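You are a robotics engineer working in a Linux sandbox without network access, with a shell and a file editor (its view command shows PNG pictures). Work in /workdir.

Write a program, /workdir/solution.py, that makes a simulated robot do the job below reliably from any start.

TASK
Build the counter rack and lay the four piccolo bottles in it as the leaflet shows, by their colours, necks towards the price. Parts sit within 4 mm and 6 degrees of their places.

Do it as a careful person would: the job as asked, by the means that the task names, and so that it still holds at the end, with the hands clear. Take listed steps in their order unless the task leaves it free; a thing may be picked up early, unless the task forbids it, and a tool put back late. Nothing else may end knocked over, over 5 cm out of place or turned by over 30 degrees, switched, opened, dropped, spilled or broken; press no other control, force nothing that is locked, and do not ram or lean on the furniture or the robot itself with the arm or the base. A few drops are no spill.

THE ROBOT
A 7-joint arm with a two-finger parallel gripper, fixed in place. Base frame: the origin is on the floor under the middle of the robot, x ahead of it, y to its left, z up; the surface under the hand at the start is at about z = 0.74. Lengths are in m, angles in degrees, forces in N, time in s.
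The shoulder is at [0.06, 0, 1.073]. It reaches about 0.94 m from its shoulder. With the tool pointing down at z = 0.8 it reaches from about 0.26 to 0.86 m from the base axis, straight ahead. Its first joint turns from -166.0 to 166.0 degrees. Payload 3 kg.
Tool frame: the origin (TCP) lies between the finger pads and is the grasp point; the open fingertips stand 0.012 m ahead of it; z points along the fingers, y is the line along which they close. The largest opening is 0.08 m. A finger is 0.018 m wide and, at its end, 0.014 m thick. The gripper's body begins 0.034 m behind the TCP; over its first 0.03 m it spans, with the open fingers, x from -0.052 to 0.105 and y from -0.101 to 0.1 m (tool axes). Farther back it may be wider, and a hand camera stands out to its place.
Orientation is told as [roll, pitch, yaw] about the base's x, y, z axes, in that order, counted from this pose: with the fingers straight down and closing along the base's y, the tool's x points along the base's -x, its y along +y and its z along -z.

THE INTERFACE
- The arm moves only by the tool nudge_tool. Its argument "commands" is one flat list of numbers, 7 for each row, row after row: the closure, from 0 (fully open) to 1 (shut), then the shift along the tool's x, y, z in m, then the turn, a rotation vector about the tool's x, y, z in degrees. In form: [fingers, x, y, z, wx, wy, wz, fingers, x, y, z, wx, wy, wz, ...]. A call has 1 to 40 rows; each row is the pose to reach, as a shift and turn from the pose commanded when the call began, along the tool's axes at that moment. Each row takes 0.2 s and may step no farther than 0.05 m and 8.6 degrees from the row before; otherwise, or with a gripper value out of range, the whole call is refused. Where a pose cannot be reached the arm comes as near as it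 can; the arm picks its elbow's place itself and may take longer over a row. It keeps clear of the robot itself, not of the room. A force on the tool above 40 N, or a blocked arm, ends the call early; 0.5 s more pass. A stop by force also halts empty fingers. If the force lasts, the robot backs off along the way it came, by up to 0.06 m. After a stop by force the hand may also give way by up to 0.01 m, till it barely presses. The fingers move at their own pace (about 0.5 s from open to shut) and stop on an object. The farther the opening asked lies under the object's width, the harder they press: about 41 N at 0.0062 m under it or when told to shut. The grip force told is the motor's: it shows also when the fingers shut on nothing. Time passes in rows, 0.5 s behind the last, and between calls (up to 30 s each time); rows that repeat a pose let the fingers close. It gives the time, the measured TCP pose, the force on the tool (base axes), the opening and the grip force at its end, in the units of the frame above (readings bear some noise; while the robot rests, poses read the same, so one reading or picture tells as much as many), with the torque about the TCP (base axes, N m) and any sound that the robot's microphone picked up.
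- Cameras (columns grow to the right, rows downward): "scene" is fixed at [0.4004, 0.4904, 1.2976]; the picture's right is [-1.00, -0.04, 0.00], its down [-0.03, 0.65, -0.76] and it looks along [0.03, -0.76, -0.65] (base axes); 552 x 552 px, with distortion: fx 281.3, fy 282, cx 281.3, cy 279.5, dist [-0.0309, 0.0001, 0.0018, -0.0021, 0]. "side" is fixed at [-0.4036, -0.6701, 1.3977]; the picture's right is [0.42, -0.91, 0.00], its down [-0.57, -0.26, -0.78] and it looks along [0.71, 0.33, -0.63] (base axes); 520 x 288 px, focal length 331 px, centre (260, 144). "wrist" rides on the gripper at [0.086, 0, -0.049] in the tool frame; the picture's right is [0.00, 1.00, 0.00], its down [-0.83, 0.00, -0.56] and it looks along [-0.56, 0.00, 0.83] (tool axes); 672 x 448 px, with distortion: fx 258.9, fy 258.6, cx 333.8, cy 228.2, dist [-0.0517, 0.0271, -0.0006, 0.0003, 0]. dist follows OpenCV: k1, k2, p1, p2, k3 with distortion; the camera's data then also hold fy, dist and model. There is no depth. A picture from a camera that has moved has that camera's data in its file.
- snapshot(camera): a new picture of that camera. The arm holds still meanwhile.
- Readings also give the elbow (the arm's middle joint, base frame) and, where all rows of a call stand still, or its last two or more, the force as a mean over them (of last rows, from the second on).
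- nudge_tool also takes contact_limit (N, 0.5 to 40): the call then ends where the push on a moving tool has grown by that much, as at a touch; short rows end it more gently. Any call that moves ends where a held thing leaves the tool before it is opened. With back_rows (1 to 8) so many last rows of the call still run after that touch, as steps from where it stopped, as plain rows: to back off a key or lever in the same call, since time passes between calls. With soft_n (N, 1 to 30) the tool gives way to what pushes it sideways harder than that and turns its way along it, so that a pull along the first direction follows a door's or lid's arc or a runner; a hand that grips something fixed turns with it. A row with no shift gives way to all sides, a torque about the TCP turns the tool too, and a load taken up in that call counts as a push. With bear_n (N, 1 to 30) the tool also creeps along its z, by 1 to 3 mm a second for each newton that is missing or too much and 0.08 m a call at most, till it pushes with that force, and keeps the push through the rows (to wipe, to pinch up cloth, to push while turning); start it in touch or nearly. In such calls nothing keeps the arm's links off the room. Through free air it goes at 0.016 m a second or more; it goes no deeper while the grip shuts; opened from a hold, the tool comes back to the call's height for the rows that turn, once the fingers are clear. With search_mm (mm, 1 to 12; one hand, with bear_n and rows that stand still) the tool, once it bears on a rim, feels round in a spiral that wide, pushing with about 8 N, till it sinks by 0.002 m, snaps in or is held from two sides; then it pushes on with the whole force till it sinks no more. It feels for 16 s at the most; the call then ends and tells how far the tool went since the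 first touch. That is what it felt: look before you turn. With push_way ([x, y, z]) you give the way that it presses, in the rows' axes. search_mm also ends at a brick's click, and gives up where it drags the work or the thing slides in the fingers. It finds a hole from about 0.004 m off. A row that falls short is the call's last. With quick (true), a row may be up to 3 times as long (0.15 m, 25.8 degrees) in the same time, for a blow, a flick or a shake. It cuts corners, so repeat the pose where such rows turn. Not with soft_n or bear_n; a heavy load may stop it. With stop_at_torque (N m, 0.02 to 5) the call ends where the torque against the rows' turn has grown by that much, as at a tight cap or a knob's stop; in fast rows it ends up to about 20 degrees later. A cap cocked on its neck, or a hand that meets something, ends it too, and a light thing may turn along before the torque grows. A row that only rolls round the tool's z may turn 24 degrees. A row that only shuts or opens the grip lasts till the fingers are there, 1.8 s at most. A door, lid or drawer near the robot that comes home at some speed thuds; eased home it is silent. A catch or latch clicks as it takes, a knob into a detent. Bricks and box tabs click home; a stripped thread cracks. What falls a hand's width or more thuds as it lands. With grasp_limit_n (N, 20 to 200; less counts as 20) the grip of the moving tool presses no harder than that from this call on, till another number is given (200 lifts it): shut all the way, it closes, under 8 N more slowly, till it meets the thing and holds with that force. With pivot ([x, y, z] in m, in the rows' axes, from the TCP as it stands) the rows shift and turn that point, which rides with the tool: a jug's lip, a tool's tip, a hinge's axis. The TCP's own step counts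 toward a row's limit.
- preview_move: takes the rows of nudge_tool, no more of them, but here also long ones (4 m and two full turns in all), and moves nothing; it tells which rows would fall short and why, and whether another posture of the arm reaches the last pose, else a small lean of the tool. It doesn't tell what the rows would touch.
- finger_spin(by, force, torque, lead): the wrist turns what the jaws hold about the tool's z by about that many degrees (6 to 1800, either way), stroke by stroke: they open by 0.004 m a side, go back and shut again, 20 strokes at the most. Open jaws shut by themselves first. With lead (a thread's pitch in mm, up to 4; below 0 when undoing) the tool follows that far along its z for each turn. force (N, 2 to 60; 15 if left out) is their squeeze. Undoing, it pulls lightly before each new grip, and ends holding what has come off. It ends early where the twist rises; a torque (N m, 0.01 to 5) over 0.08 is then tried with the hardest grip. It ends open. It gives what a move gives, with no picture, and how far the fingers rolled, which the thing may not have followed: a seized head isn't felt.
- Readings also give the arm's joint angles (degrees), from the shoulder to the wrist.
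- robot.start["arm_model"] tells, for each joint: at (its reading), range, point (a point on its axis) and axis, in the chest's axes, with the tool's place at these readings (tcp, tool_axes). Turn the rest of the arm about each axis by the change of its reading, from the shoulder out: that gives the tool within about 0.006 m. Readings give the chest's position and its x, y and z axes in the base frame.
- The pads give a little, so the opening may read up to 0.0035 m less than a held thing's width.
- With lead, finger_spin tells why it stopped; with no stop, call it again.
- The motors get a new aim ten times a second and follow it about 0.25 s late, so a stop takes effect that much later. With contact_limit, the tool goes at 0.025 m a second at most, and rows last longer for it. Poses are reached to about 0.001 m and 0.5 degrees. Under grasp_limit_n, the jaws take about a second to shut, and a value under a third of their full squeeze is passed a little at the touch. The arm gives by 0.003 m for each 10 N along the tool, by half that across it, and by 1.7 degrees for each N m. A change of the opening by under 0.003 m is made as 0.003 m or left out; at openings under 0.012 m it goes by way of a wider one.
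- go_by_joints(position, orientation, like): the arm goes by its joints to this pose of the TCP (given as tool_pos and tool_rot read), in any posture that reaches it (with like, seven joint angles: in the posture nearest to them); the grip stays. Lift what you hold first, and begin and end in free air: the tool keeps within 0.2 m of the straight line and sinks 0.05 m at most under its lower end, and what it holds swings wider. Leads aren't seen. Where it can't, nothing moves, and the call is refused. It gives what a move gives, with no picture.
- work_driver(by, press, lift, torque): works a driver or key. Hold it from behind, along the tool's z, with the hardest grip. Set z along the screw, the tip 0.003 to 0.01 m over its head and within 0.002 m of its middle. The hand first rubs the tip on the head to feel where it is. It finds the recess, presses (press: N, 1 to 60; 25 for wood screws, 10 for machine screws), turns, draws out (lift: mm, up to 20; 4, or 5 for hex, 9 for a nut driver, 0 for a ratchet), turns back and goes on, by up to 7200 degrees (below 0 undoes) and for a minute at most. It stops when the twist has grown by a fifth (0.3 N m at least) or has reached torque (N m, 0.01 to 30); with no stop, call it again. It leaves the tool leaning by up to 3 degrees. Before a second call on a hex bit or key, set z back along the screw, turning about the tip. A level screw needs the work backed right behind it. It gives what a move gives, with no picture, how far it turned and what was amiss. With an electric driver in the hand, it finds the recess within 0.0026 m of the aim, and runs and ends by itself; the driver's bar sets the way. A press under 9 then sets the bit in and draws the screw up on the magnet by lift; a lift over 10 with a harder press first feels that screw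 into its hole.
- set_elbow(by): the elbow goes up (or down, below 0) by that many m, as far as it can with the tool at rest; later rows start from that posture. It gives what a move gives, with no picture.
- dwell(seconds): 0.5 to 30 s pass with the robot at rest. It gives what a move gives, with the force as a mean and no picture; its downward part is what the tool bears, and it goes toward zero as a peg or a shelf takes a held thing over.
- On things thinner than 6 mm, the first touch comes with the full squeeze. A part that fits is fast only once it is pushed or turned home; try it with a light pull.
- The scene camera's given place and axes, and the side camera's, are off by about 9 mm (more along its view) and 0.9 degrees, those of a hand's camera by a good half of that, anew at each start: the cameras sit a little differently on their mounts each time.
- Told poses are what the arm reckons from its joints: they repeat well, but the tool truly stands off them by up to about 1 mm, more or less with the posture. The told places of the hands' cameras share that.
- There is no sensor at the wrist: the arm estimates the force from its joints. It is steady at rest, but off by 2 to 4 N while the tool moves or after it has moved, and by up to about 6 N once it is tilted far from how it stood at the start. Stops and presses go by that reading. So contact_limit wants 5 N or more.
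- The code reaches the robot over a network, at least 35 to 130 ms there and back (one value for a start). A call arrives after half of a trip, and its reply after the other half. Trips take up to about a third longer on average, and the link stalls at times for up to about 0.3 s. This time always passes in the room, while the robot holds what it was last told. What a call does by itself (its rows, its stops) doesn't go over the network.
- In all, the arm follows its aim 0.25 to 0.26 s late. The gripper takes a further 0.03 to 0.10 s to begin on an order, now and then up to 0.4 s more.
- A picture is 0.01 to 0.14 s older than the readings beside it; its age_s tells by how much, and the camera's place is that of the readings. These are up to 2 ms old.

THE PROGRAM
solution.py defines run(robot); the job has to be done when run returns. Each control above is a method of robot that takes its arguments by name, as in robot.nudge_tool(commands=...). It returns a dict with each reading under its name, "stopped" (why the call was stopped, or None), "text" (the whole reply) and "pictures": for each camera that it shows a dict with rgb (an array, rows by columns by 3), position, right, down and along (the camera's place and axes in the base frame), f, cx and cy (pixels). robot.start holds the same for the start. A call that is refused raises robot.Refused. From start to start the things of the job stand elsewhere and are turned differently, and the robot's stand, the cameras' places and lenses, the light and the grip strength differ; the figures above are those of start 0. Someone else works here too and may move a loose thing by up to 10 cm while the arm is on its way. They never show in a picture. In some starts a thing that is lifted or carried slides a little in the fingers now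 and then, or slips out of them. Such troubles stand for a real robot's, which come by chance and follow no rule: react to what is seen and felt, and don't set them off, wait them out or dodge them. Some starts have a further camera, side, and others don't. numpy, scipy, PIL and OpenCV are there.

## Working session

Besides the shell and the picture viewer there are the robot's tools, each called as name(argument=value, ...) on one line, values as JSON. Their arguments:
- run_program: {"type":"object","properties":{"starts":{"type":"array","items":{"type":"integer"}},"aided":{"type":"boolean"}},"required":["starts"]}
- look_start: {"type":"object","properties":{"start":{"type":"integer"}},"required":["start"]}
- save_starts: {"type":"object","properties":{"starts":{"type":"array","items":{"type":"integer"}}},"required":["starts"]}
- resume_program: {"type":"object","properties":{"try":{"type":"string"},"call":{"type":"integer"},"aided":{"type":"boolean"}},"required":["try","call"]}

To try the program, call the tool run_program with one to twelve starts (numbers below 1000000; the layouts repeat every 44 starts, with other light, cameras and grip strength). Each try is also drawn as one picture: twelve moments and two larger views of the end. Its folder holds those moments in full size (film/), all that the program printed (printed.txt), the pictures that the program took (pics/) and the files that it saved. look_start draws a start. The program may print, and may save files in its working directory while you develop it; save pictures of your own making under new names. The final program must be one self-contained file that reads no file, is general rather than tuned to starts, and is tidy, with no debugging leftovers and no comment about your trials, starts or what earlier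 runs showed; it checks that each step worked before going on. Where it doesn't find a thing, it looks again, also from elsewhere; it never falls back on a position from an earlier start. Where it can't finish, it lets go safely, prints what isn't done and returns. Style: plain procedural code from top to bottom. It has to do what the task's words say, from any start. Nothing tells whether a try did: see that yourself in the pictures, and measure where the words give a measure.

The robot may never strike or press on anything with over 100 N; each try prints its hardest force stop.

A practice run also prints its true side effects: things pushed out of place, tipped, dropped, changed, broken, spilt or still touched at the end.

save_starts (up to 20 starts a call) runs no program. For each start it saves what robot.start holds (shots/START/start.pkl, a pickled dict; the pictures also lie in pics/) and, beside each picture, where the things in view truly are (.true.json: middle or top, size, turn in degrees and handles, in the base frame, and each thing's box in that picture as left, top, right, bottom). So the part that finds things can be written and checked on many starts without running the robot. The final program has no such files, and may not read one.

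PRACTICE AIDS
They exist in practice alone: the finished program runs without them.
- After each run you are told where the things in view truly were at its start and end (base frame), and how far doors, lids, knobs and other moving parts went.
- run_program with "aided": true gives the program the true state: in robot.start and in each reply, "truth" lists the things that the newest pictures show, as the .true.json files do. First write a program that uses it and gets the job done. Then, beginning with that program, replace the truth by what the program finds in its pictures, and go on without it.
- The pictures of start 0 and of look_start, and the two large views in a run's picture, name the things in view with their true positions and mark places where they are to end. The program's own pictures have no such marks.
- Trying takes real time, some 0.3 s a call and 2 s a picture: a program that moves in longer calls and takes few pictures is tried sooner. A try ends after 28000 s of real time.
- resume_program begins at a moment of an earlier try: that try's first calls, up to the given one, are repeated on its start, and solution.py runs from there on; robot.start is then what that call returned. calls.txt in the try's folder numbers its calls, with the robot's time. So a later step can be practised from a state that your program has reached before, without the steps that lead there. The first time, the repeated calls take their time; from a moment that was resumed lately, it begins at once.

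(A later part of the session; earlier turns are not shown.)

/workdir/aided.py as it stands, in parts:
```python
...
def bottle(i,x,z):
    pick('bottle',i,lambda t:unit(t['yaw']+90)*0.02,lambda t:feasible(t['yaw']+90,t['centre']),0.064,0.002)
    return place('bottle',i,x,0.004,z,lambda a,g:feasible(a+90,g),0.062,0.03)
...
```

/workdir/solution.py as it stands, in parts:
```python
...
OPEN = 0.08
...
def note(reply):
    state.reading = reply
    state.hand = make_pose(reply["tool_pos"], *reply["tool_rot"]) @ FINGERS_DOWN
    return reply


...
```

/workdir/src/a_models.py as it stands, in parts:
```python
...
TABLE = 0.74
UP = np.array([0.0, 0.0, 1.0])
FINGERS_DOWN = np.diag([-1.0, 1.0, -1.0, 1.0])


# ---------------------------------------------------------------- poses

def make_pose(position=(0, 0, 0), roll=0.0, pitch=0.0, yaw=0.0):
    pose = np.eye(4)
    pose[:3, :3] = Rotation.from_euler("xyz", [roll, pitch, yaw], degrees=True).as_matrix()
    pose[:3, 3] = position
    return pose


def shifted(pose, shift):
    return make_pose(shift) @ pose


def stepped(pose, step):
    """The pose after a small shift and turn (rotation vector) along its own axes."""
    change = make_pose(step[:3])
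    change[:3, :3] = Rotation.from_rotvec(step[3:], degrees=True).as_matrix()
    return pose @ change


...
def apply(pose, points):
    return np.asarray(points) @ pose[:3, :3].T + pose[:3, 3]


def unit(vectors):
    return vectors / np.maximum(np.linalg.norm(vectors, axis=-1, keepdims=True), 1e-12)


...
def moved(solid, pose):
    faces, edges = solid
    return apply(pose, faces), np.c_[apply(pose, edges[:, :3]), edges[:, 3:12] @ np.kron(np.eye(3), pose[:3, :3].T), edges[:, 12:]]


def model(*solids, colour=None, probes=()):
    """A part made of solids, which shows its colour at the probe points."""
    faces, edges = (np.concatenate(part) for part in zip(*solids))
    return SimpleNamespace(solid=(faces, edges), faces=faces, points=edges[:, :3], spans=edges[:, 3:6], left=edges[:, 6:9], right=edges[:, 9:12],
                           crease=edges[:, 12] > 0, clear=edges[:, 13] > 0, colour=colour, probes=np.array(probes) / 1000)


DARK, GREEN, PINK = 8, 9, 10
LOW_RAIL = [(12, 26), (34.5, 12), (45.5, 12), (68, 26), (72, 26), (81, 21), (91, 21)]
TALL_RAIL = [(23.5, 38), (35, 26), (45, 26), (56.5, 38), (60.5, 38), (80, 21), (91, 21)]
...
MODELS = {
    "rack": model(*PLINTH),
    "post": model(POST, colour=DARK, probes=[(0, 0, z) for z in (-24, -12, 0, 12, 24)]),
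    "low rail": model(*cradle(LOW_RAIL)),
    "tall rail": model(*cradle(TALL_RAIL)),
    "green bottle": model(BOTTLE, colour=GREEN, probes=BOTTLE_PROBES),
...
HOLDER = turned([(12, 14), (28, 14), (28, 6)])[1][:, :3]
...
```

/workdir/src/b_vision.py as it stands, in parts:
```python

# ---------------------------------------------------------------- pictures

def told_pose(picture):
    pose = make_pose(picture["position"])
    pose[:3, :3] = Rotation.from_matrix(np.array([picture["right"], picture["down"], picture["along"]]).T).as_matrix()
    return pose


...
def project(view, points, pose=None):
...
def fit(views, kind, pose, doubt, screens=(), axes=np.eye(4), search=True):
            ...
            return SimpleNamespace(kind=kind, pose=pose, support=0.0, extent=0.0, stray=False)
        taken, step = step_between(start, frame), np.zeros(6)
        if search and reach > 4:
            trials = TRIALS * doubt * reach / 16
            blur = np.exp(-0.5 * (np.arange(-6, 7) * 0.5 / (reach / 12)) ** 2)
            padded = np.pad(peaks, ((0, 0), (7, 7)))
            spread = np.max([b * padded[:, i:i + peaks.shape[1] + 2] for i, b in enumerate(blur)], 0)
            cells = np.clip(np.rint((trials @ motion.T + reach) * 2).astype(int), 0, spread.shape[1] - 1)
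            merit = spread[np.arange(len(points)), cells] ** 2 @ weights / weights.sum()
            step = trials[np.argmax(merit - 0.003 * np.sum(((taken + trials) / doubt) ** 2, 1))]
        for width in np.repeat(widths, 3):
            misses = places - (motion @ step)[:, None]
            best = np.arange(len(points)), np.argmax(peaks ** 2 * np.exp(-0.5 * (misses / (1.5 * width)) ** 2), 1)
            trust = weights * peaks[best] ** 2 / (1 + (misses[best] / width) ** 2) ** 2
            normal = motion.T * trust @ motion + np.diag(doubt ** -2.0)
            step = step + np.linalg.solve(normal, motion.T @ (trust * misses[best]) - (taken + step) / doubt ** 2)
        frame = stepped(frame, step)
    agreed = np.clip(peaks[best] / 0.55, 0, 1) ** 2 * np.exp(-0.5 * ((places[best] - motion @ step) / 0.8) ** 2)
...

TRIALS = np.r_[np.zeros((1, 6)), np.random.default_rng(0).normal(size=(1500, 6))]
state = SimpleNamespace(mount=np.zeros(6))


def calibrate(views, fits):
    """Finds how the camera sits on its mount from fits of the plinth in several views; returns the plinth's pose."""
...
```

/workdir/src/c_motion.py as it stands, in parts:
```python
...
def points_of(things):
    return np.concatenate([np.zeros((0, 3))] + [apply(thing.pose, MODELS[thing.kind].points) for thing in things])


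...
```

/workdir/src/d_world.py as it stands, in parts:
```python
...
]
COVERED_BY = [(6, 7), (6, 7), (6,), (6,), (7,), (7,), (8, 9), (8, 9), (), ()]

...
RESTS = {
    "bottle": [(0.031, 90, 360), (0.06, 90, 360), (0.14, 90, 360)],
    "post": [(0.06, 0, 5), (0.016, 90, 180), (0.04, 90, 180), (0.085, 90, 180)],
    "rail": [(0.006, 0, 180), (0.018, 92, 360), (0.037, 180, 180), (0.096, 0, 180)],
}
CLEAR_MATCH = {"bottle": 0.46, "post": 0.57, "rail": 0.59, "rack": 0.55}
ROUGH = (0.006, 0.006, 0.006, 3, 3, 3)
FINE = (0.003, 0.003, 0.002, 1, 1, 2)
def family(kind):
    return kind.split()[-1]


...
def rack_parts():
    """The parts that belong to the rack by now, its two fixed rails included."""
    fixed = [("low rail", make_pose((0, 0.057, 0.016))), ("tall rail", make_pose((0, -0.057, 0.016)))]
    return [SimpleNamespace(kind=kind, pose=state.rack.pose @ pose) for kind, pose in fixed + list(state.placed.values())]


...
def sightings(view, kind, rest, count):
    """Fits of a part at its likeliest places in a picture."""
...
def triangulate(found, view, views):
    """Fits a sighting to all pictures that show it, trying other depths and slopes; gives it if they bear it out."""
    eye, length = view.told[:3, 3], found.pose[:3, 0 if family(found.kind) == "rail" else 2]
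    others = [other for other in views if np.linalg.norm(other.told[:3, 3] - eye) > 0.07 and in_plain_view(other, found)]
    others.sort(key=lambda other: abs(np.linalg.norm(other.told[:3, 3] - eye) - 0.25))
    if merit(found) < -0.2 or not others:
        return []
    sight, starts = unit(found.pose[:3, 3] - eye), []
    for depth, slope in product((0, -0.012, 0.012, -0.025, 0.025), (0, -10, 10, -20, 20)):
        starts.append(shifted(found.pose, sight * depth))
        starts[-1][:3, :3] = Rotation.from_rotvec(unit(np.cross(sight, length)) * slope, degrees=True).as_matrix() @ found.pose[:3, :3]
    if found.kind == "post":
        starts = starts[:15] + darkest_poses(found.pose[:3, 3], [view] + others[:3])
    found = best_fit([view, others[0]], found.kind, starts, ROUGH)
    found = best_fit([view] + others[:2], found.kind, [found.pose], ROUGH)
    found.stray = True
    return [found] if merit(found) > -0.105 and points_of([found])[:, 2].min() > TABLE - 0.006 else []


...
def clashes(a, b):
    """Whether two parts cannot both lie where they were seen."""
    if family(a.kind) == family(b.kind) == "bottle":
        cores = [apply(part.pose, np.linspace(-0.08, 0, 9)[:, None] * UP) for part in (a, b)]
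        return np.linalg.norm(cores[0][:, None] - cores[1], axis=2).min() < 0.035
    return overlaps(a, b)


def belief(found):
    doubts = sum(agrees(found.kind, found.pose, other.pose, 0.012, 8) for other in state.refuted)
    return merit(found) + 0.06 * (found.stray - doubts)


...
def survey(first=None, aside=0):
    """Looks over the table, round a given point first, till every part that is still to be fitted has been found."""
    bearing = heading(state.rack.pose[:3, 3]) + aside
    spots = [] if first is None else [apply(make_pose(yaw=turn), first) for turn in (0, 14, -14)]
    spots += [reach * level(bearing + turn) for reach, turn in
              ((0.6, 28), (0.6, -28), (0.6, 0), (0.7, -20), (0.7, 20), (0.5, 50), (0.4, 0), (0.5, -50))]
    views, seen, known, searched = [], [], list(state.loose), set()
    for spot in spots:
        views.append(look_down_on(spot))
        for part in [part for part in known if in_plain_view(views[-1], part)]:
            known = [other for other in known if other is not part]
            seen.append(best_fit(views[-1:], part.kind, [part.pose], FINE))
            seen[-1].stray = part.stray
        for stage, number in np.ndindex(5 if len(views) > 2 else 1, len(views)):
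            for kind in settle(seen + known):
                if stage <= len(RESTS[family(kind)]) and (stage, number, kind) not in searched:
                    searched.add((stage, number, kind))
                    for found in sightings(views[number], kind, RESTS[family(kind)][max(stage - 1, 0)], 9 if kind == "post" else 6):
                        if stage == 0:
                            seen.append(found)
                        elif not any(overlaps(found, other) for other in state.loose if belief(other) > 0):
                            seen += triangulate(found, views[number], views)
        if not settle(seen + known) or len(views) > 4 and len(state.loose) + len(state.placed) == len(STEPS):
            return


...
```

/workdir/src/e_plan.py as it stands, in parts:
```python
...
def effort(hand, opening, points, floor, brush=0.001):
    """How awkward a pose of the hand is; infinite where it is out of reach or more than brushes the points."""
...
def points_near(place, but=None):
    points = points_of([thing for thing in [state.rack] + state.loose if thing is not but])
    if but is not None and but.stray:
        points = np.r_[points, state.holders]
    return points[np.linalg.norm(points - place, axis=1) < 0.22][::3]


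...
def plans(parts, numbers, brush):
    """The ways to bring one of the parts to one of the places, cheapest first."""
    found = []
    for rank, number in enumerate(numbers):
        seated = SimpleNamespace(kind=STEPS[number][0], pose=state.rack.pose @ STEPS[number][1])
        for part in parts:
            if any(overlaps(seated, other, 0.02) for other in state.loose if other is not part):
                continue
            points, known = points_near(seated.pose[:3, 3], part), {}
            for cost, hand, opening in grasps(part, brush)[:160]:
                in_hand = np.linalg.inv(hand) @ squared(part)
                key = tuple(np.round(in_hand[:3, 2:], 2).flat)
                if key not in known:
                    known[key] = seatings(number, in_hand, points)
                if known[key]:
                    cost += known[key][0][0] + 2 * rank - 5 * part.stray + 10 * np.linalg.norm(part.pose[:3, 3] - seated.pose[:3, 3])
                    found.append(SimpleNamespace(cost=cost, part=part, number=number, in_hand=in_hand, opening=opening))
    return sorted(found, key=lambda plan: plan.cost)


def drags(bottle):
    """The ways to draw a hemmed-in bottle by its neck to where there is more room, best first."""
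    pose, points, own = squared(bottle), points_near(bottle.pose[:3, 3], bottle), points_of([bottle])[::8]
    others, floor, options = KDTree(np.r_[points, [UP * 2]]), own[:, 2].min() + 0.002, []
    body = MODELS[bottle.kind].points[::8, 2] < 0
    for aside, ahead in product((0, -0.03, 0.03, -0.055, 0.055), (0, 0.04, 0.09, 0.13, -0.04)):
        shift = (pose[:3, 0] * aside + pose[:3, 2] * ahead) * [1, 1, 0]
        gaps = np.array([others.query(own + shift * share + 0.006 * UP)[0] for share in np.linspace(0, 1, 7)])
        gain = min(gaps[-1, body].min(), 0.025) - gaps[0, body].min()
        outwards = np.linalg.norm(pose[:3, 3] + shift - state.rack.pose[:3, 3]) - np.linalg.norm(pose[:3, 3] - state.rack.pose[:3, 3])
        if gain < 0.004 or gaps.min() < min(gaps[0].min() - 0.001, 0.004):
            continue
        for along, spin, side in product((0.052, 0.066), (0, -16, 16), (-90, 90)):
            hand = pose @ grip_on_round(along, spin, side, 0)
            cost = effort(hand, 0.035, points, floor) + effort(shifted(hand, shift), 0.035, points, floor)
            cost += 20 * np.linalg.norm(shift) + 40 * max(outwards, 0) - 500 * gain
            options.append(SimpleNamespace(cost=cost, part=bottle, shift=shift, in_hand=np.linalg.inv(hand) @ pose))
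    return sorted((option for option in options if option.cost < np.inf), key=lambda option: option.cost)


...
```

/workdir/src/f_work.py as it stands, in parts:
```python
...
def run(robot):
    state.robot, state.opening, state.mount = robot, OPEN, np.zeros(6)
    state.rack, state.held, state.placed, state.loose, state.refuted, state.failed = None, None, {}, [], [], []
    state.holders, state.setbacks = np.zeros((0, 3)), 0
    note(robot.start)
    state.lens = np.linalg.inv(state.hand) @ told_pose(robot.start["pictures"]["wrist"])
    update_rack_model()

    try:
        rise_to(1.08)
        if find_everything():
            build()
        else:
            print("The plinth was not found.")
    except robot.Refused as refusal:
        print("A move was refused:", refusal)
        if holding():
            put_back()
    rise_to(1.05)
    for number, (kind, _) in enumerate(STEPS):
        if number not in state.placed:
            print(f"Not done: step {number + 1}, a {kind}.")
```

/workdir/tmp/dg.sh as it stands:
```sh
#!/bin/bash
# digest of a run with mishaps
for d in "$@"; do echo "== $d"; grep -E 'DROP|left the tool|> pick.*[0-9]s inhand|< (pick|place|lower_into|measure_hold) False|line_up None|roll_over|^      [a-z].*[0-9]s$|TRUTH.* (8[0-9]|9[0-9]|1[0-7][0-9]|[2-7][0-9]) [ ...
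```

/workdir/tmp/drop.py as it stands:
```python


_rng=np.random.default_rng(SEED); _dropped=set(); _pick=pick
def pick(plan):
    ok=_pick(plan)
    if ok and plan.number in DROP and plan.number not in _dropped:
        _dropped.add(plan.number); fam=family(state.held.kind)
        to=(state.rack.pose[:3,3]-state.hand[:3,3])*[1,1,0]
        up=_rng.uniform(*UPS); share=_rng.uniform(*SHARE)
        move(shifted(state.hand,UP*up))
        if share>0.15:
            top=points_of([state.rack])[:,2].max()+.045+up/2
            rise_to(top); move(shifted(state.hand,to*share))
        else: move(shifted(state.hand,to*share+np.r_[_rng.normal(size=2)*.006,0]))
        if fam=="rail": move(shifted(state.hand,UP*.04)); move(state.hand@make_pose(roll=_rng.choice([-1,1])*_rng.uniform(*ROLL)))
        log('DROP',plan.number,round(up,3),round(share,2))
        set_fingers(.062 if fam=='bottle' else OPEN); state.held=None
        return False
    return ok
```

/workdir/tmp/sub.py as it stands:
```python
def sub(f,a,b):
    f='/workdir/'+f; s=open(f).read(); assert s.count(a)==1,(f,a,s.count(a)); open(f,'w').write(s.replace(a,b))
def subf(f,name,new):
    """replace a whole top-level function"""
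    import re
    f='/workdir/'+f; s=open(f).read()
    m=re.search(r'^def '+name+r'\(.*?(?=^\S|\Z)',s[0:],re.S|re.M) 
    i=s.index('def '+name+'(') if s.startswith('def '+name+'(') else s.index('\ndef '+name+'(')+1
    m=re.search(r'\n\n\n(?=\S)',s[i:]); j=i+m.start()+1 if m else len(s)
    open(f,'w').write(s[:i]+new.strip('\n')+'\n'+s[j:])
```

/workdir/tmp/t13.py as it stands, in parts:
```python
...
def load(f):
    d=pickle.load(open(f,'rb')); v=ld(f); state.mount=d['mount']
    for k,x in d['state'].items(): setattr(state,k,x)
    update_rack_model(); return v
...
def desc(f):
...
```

View /workdir/tmp/a.png

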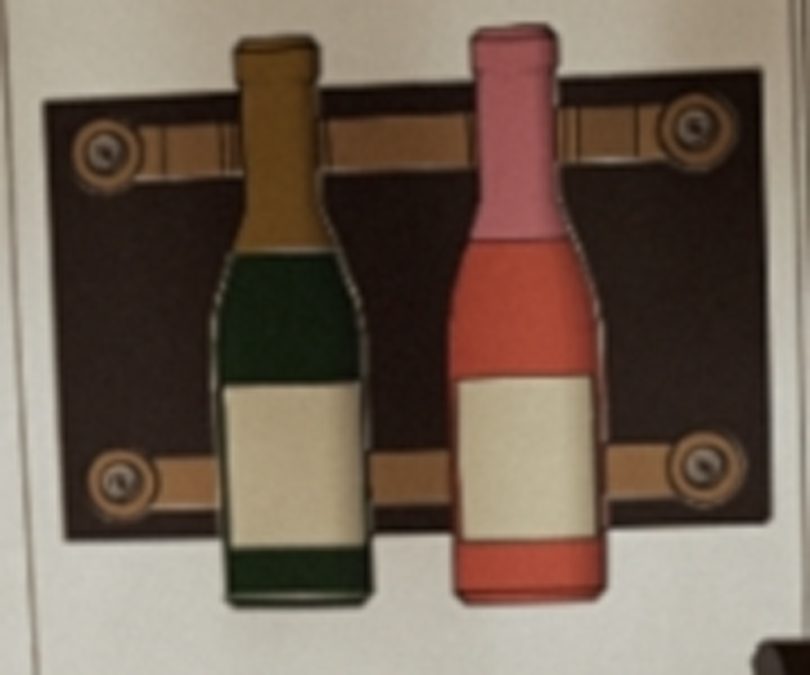

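```bash
cd /workdir/tmp && cat > ed.py <<'EOF'
from sub import *
import re
sub('src/b_vision.py','''TRIALS = np.r_[np.zeros((1, 6)), np.random.default_rng(0).normal(size=(1500, 6))]
state = SimpleNamespace(mount=np.zeros(6))


''','')
sub('src/b_vision.py','''# ---------------------------------------------------------------- pictures

''','''# ---------------------------------------------------------------- pictures

# Small shifts and turns, in units of a pose's spread, over which a fit searches.
SCATTER = np.r_[np.zeros((1, 6)), np.random.default_rng(0).normal(size=(1500, 6))]


''')
sub('src/a_models.py','''FINGERS_DOWN = np.diag([-1.0, 1.0, -1.0, 1.0])
''','''FINGERS_DOWN = np.diag([-1.0, 1.0, -1.0, 1.0])

# What is known of the robot and the table; run() sets it up.
state = SimpleNamespace()
''')
for f in ('src/b_vision.py','src/d_world.py'):
    s=open('/workdir/'+f).read(); s=s.replace('TRIALS','SCATTER'); s=re.sub(r'\btrials\b','guesses',s); open('/workdir/'+f,'w').write(s)
sub('src/b_vision.py','''            merit = spread[np.arange(len(points)), cells] ** 2 @ weights / weights.sum()
            step = guesses[np.argmax(merit - ''','''            scores = spread[np.arange(len(points)), cells] ** 2 @ weights / weights.sum()
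            step = guesses[np.argmax(scores - ''')
sub('src/f_work.py','''    state.robot, state.opening, state.mount = robot, OPEN, np.zeros(6)
    state.rack, state.held, state.placed, state.loose, state.refuted, state.failed = None, None, {}, [], [], []
    state.holders, state.setbacks = np.zeros((0, 3)), 0
    note(robot.start)
''','''    state.robot = robot
    state.opening = OPEN                # the opening that the fingers are told to keep
    state.mount = np.zeros(6)           # how far the hand camera is off its told place
    state.rack = None                   # the plinth with all that sits on it
    state.placed = {}                   # kind and pose on the plinth, by the number of the step
    state.held = None                   # the part in the hand, with its pose there
    state.loose = []                    # the parts that are still to be fitted
    state.holders = np.zeros((0, 3))    # points on the holders that the posts come in
    state.refuted = []                  # sightings that a closer look did not bear out
    state.failed = []                   # grasps that did not work
    state.setbacks = 0
    note(robot.start)
''')
sub('src/a_models.py','''    return SimpleNamespace(solid=(faces, edges), faces=faces, points=edges[:, :3], spans=edges[:, 3:6], left=edges[:, 6:9], right=edges[:, 9:12],
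                           crease=edges[:, 12] > 0, clear=edges[:, 13] > 0, colour=colour, probes=np.array(probes) / 1000)''','''    return SimpleNamespace(solid=(faces, edges), faces=faces, points=edges[:, :3], spans=edges[:, 3:6],
                           left=edges[:, 6:9], right=edges[:, 9:12], crease=edges[:, 12] > 0, clear=edges[:, 13] > 0,
                           colour=colour, probes=np.array(probes) / 1000)''')
sub('src/a_models.py','''    return apply(pose, faces), np.c_[apply(pose, edges[:, :3]), edges[:, 3:12] @ np.kron(np.eye(3), pose[:3, :3].T), edges[:, 12:]]''','''    vectors = edges[:, 3:12] @ np.kron(np.eye(3), pose[:3, :3].T)
    return apply(pose, faces), np.c_[apply(pose, edges[:, :3]), vectors, edges[:, 12:]]''')
sub('src/a_models.py','''DARK, GREEN, PINK = 8, 9, 10
''','''DARK, GREEN, PINK = 8, 9, 10  # the colour layers of feature_maps
''')
sub('src/d_world.py','''COVERED_BY = [''','''# For each step, the later steps whose parts lie on top of its part.
COVERED_BY = [''')
sub('src/d_world.py','''CLEAR_MATCH = {''','''# The share of a part's outline that a picture bears out when it is in plain view.
CLEAR_MATCH = {''')
sub('src/d_world.py','''ROUGH = (0.006''','''# How far a pose may be off before a fit, along and about x, y and z.
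ROUGH = (0.006''')
EOF
python ed.py; cd ..; echo 'state.mount=np.zeros(6)' >> tmp/h.py; ./build.sh; python - <<'EOF'
import ast,re
s=open('/workdir/solution.py').read(); t=ast.parse(s)
names=[n.name for n in t.body if isinstance(n,ast.FunctionDef)]+[x.id for n in t.body if isinstance(n,ast.Assign) for tg in n.targets for x in ast.walk(tg) if isinstance(x,ast.Name)]
print('unused',[n for n in names if len(re.findall(r'\b'+n+r'\b',s))<2])
for i,l in enumerate(s.split('\n'),1):
    if len(l)>124: print(i,len(l),l.strip())
print(re.findall(r'.*(?:truth|open\(|pickle|debug|start \d).*',s))
EOF
```

```text
1277 solution.py
unused []
151 134 [(-50, 0, 10, 38), (-50, 13, 10, 38), (-30, 13, 10, 36), (-10, 11, -1, 17), (13, 10, -1, 14), (13, 0, -1, 14)]]))
488 135 note(state.robot.go_by_joints(position=rest[:3, 3].tolist(), orientation=[0, 0, bearing], like=[bearing, 0, 0, 100, 0, 80, 0]))
687 135 starts[-1][:3, :3] = Rotation.from_rotvec(unit(np.cross(sight, length)) * slope, degrees=True).as_matrix() @ found.pose[:3, :3]
781 133 if found.kind in missing and belief(found) > -0.1 and not any(clashes(found, other) for other in state.loose + rack_parts()):
804 132 for found in sightings(views[number], kind, RESTS[family(kind)][max(stage - 1, 0)], 9 if kind == "post" else 6):
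972 133 cost += known[key][0][0] + 2 * rank - 5 * part.stray + 10 * np.linalg.norm(part.pose[:3, 3] - seated.pose[:3, 3])
986 134 outwards = np.linalg.norm(pose[:3, 3] + shift - state.rack.pose[:3, 3]) - np.linalg.norm(pose[:3, 3] - state.rack.pose[:3, 3])
1015 126 cost = sum(effort(pose, width + 0.005, points, floor - 0.002) for pose in (hand, end)) + 100 * back - turn - slant / 4
1106 130 high = max(points_of([state.rack])[:, 2].max() - apply(state.rack.pose @ slot, MODELS[kind].points)[:, 2].min(), 0.03) + 0.015
[]
```

```bash
cd /workdir/tmp && cat > ed.py <<'EOF'
from sub import *
sub('src/a_models.py','''                     [(-50, 0, 10, 38), (-50, 13, 10, 38), (-30, 13, 10, 36), (-10, 11, -1, 17), (13, 10, -1, 14), (13, 0, -1, 14)]]))''','''                     [(-50, 0, 10, 38), (-50, 13, 10, 38), (-30, 13, 10, 36),
                      (-10, 11, -1, 17), (13, 10, -1, 14), (13, 0, -1, 14)]]))''')
sub('src/c_motion.py','''        note(state.robot.go_by_joints(position=rest[:3, 3].tolist(), orientation=[0, 0, bearing], like=[bearing, 0, 0, 100, 0, 80, 0]))''','''        note(state.robot.go_by_joints(position=rest[:3, 3].tolist(), orientation=[0, 0, bearing],
                                      like=[bearing, 0, 0, 100, 0, 80, 0]))''')
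sub('src/d_world.py','''        starts.append(shifted(found.pose, sight * depth))
        starts[-1][:3, :3] = Rotation.from_rotvec(unit(np.cross(sight, length)) * slope, degrees=True).as_matrix() @ found.pose[:3, :3]
''','''        turn = found.pose[:3, :3].T @ unit(np.cross(sight, length)) * slope
        starts.append(stepped(shifted(found.pose, sight * depth), np.r_[0, 0, 0, turn]))
''')
sub('src/d_world.py','''        if found.kind in missing and belief(found) > -0.1 and not any(clashes(found, other) for other in state.loose + rack_parts()):
''','''        if found.kind not in missing or belief(found) <= -0.1:
            continue
        if not any(clashes(found, other) for other in state.loose + rack_parts()):
''')
sub('src/d_world.py','''                    for found in sightings(views[number], kind, RESTS[family(kind)][max(stage - 1, 0)], 9 if kind == "post" else 6):
''','''                    rest = RESTS[family(kind)][max(stage - 1, 0)]
                    for found in sightings(views[number], kind, rest, 9 if kind == "post" else 6):
''')
sub('src/e_plan.py','''            points, known = points_near(seated.pose[:3, 3], part), {}
''','''            points, known = points_near(seated.pose[:3, 3], part), {}
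            carrying = 2 * rank - 5 * part.stray + 10 * np.linalg.norm(part.pose[:3, 3] - seated.pose[:3, 3])
''')
sub('src/e_plan.py','''                    cost += known[key][0][0] + 2 * rank - 5 * part.stray + 10 * np.linalg.norm(part.pose[:3, 3] - seated.pose[:3, 3])
''','''                    cost += carrying + known[key][0][0]
''')
sub('src/e_plan.py','''    body = MODELS[bottle.kind].points[::8, 2] < 0
''','''    body, from_rack = MODELS[bottle.kind].points[::8, 2] < 0, pose[:3, 3] - state.rack.pose[:3, 3]
''')
sub('src/e_plan.py','''np.linalg.norm(pose[:3, 3] + shift - state.rack.pose[:3, 3]) - np.linalg.norm(pose[:3, 3] - state.rack.pose[:3, 3])''','''np.linalg.norm(from_rack + shift) - np.linalg.norm(from_rack)''')
sub('src/e_plan.py','''        cost = sum(effort(pose, width + 0.005, points, floor - 0.002) for pose in (hand, end)) + 100 * back - turn - slant / 4
''','''        cost = sum(effort(pose, width + 0.005, points, floor - 0.002) for pose in (hand, end))
        cost += 100 * back - turn - slant / 4
''')
sub('src/f_work.py','''    high = max(points_of([state.rack])[:, 2].max() - apply(state.rack.pose @ slot, MODELS[kind].points)[:, 2].min(), 0.03) + 0.015
''','''    underside = apply(state.rack.pose @ slot, MODELS[kind].points)[:, 2].min()
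    high = max(points_of([state.rack])[:, 2].max() - underside, 0.03) + 0.015
''')
sub('src/d_world.py','''    """Looks over the table, round a given point first, till every part that is still to be fitted has been found."""
''','''    """Looks over the table, round a given point first, till every part that is still to be fitted has been found.

    Parts are first sought as they are laid out, then, from three pictures on, as strays that lie in any other way.
    """
''')
EOF
python ed.py; cd ..; export OMP_NUM_THREADS=1; cat > tmp/cfg.py <<'EOF'

SEED=int(time.time()*1000)%100000 if (time:=__import__('time')) else 0
DROP={1,3,7,9}; UPS=(.0,.03); SHARE=(0,.01); ROLL=(0,3)
FPICK={0,1,3,6,7,8}; FPLACE={0,1,4,6,9}
EOF
./build.sh tmp/devhook.py tmp/cfg.py tmp/drop.py; python - <<'EOF'
import sys; sys.path.insert(0,'/workdir/tmp')
from h import *
p=make_pose((.1,.2,.3),20,30,40); ax=unit(np.array([1.,2,3]))
a=Rotation.from_rotvec(ax*17,degrees=True).as_matrix()@p[:3,:3]; b=stepped(p,np.r_[0,0,0,p[:3,:3].T@ax*17])
print(np.abs(a-b[:3,:3]).max())
EOF
```

```text
1385 solution.py
1.1102230246251565e-16
```

run_program(starts=[69,74,75,90], aided=true)

```text
start 69: the program ran to its end; ended at 808 s after 477 calls; force stops 0; side effects: none; picture: runs/038_start69/film.png
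truly, at the start (base frame, m): rack plinth middle [0.399, 0.349, 0.767], turned 138.0 degrees; rack post middle [0.653, 0.251, 0.798], turned -52.0 degrees; rack post middle [0.69, 0.204, 0.798], turned -52.0 degrees; rack post middle [0.727, 0.156, 0.798], turned -52.0 degrees; rack post middle [0.764, 0.109, 0.798], turned -52.0 degrees; low cradle rail middle [0.638, 0.124, 0.762], turned -52.0 degrees; tall cradle rail middle [0.595, 0.086, 0.768], turned -43.0 degrees; piccolo bottle middle [0.148, 0.535, 0.775], turned 41.0 degrees; piccolo bottle middle [0.093, 0.486, 0.775], turned 41.0 degrees; piccolo bottle middle [0.204, 0.583, 0.775], turned 41.0 degrees; piccolo bottle middle [0.26, 0.632, 0.775], turned 41.0 degrees; leaflet middle [0.682, 0.534, 0.873], turned -53.0 degrees; parts board middle [0.177, 0.556, 0.747], turned -49.0 degrees; parts board middle [0.63, 0.118, 0.754], turned -52.0 degrees
truly, at the end (base frame, m): rack plinth middle [0.396, 0.349, 0.767], turned 139.0 degrees; rack post middle [0.509, 0.327, 0.807], turned -10.0 degrees; rack post middle [0.358, 0.458, 0.807], turned -21.0 degrees; rack post middle [0.284, 0.371, 0.807], turned 176.0 degrees; rack post middle [0.435, 0.24, 0.807], turned 35.0 degrees; low cradle rail middle [0.359, 0.306, 0.849], turned 139.0 degrees; tall cradle rail middle [0.434, 0.393, 0.855], turned 139.0 degrees; piccolo bottle middle [0.364, 0.373, 0.876], turned 139.0 degrees; piccolo bottle middle [0.425, 0.321, 0.876], turned 139.0 degrees; piccolo bottle middle [0.362, 0.371, 0.796], turned 139.0 degrees; piccolo bottle middle [0.424, 0.32, 0.796], turned 139.0 degrees; leaflet middle [0.682, 0.534, 0.873], turned -53.0 degrees; parts board middle [0.63, 0.118, 0.754], turned -52.0 degrees
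placed 10 pics 104 cpu 54 err 1 2 1 1 1 0 0 1 2 1

start 74: the program ran to its end; ended at 680 s after 414 calls; force stops 0; side effects: none; picture: runs/038_start74/film.png
truly, at the start (base frame, m): rack plinth middle [0.384, 0.375, 0.767], turned -146.0 degrees; rack post middle [0.625, 0.271, 0.798], turned -50.0 degrees; rack post middle [0.663, 0.225, 0.798], turned -50.0 degrees; rack post middle [0.702, 0.179, 0.798], turned -50.0 degrees; rack post middle [0.741, 0.133, 0.798], turned -50.0 degrees; low cradle rail middle [0.614, 0.144, 0.762], turned -50.0 degrees; tall cradle rail middle [0.545, 0.086, 0.768], turned -50.0 degrees; piccolo bottle middle [0.125, 0.545, 0.775], turned 49.0 degrees; piccolo bottle middle [0.077, 0.489, 0.775], turned 49.0 degrees; piccolo bottle middle [0.174, 0.601, 0.775], turned 49.0 degrees; piccolo bottle middle [0.222, 0.657, 0.775], turned 49.0 degrees; parts board middle [0.15, 0.571, 0.747], turned -41.0 degrees
truly, at the end (base frame, m): rack plinth middle [0.384, 0.375, 0.767], turned -146.0 degrees; rack post middle [0.435, 0.478, 0.807], turned 4.0 degrees; rack post middle [0.498, 0.384, 0.807], turned -6.0 degrees; rack post middle [0.269, 0.368, 0.807], turned -1.0 degrees; rack post middle [0.332, 0.273, 0.807], turned 92.0 degrees; low cradle rail middle [0.415, 0.329, 0.849], turned 34.0 degrees; tall cradle rail middle [0.352, 0.423, 0.855], turned 33.0 degrees; piccolo bottle middle [0.352, 0.351, 0.876], turned -146.0 degrees; piccolo bottle middle [0.419, 0.395, 0.876], turned -146.0 degrees; piccolo bottle middle [0.353, 0.35, 0.796], turned -146.0 degrees; piccolo bottle middle [0.42, 0.393, 0.796], turned -146.0 degrees; leaflet middle [0.56, 0.656, 0.873], turned -37.0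 degrees; parts board middle [0.606, 0.138, 0.754], turned -50.0 degrees
placed 10 pics 88 cpu 48 err 1 1 1 2 0 2 2 1 1 2

start 75: the program ran to its end; ended at 1113 s after 536 calls; force stops 0; side effects: none; picture: runs/038_start75/film.png
truly, at the start (base frame, m): rack plinth middle [0.418, 0.331, 0.767], turned 61.0 degrees; rack post middle [0.635, 0.269, 0.798], turned -46.0 degrees; rack post middle [0.677, 0.226, 0.798], turned -46.0 degrees; rack post middle [0.719, 0.183, 0.798], turned -46.0 degrees; rack post middle [0.761, 0.14, 0.798], turned -46.0 degrees; low cradle rail middle [0.522, 0.053, 0.762], turned -43.0 degrees; tall cradle rail middle [0.569, 0.078, 0.768], turned -46.0 degrees; piccolo bottle middle [0.192, 0.505, 0.775], turned 53.0 degrees; piccolo bottle middle [0.147, 0.446, 0.775], turned 53.0 degrees; piccolo bottle middle [0.237, 0.564, 0.775], turned 53.0 degrees; piccolo bottle middle [0.281, 0.623, 0.775], turned 53.0 degrees; parts board middle [0.215, 0.532, 0.747], turned -37.0 degrees
truly, at the end (base frame, m): rack plinth middle [0.418, 0.331, 0.767], turned 61.0 degrees; rack post middle [0.517, 0.39, 0.807], turned -10.0 degrees; rack post middle [0.319, 0.272, 0.807], turned 123.0 degrees; rack post middle [0.417, 0.446, 0.807], turned 0.0 degrees; rack post middle [0.419, 0.216, 0.807], turned -27.0 degrees; low cradle rail middle [0.369, 0.359, 0.849], turned 61.0 degrees; tall cradle rail middle [0.468, 0.303, 0.855], turned 61.0 degrees; piccolo bottle middle [0.396, 0.298, 0.796], turned 61.0 degrees; piccolo bottle middle [0.435, 0.367, 0.796], turned 61.0 degrees; piccolo bottle middle [0.396, 0.298, 0.876], turned 61.0 degrees; piccolo bottle middle [0.435, 0.367, 0.876], turned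 61.0 degrees; parts board middle [0.627, 0.137, 0.754], turned -46.0 degrees; leaflet middle [0.604, 0.627, 0.873], turned -38.0 degrees
placed 10 pics 149 cpu 339 err 1 1 1 0 0 1 1 0 1 1

start 90: the program ran to its end; ended at 398 s after 266 calls; force stops 0; side effects: none; picture: runs/038_start90/film.png
truly, at the start (base frame, m): rack plinth middle [0.432, 0.426, 0.767], turned 122.0 degrees; rack post middle [0.636, 0.317, 0.798], turned -47.0 degrees; rack post middle [0.677, 0.273, 0.798], turned -47.0 degrees; rack post middle [0.718, 0.229, 0.798], turned -47.0 degrees; rack post middle [0.76, 0.186, 0.798], turned -47.0 degrees; low cradle rail middle [0.635, 0.169, 0.762], turned -60.0 degrees; tall cradle rail middle [0.567, 0.128, 0.768], turned -47.0 degrees; piccolo bottle middle [0.168, 0.601, 0.775], turned 49.0 degrees; piccolo bottle middle [0.119, 0.545, 0.775], turned 49.0 degrees; piccolo bottle middle [0.217, 0.656, 0.775], turned 49.0 degrees; piccolo bottle middle [0.266, 0.712, 0.775], turned 49.0 degrees; parts board middle [0.193, 0.626, 0.747], turned -41.0 degrees
truly, at the end (base frame, m): rack plinth middle [0.432, 0.426, 0.767], turned 122.0 degrees; rack post middle [0.427, 0.541, 0.807], turned 2.0 degrees; rack post middle [0.532, 0.37, 0.807], turned -10.0 degrees; rack post middle [0.331, 0.481, 0.807], turned 12.0 degrees; rack post middle [0.676, 0.156, 0.759], turned -136.0 degrees; low cradle rail middle [0.635, 0.169, 0.762], turned -60.0 degrees; tall cradle rail middle [0.567, 0.128, 0.768], turned -47.0 degrees; piccolo bottle middle [0.168, 0.601, 0.775], turned 49.0 degrees; piccolo bottle middle [0.119, 0.545, 0.775], turned 49.0 degrees; piccolo bottle middle [0.408, 0.458, 0.796], turned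 122.0 degrees; piccolo bottle middle [0.45, 0.39, 0.796], turned 122.0 degrees; leaflet middle [0.606, 0.647, 0.873], turned -52.0 degrees; parts board middle [0.193, 0.626, 0.747], turned -41.0 degrees
Not done: step 3, a post.
Not done: step 7, a low rail.
Not done: step 8, a tall rail.
Not done: step 9, a pink bottle.
Not done: step 10, a green bottle.
placed 5 pics 72 cpu 55 err 0 1 99 1 2 0 99 99 80 80
```

```bash
cd /workdir && export OMP_NUM_THREADS=1 && N=16 tmp/dg.sh runs/038_start90; cat > tmp/t18.py <<'EOF'
from t13 import *
ims=[]
for r,n in (('038_start90',71),('031_start25',54)):
    v=load(f'runs/{r}/012.pkl'); H=np.concatenate([HOLDER+[*p.pose[:2,3],TABLE] for p in state.loose if p.kind=='post'])
    v=load(f'runs/{r}/{n:03d}.pkl'); state.holders=H
    p=min([p for p in state.loose if p.kind=='post'],key=lambda p:p.pose[1,3])
    q=project(v,p.pose[:3,3]).astype(int); print(desc(p),q)
    im=cv2.copyMakeBorder(v.rgb[:,:,::-1],100,100,100,100,0)[q[1]+20:q[1]+180,q[0]:q[0]+200]; ims.append(cv2.resize(im,None,fx=3,fy=3,interpolation=cv2.INTER_CUBIC))
cv2.imwrite('tmp/a.png',np.hstack(ims))
EOF
python tmp/t18.py
```

```text
== runs/038_start90
 > find_rack [45, 0, -45 ..7]
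 < find_rack True 
 DROP 1 0.007 0.0
 DROP 3 0.01 0.01
  TRUTH rack post [0.676, 0.156, 0.759] -136.0 90 93
      post(718.4 229.3 799.6 | 180.0 -0.0 -121.8) m+0.14/135s
      post(675.5 155.5 759.8 | 90.2 -0.1 43.8) m-0.01/147s
 > pick plan -0.1 #3 o0.036 post(718.4 229.3 799.6 | 180.0 -0.0 -121.8) m+0.14/135s inhand(0.0 -0.0 17.0 | 0.0 0.0 105.0)
 < plans []  
      post(675.5 155.5 759.8 | 90.2 -0.1 43.8) m-0.01/147s
 < plans []  
      post(675.5 155.5 759.8 | 90.2 -0.1 43.8) m-0.01/147s
 < plans []  
      post(675.5 155.5 759.8 | 90.2 -0.1 43.8) m-0.01/147s
 < plans []  
      post(675.5 155.5 759.8 | 90.2 -0.1 43.8) m-0.01/147s
[675.5 155.5 759.8] tilt 0.2 head 134 m-0.01/147 [ 72 132]
[671.  123.3 760.1] tilt 0.4 head 128 m+0.02/149 [363 192]
```

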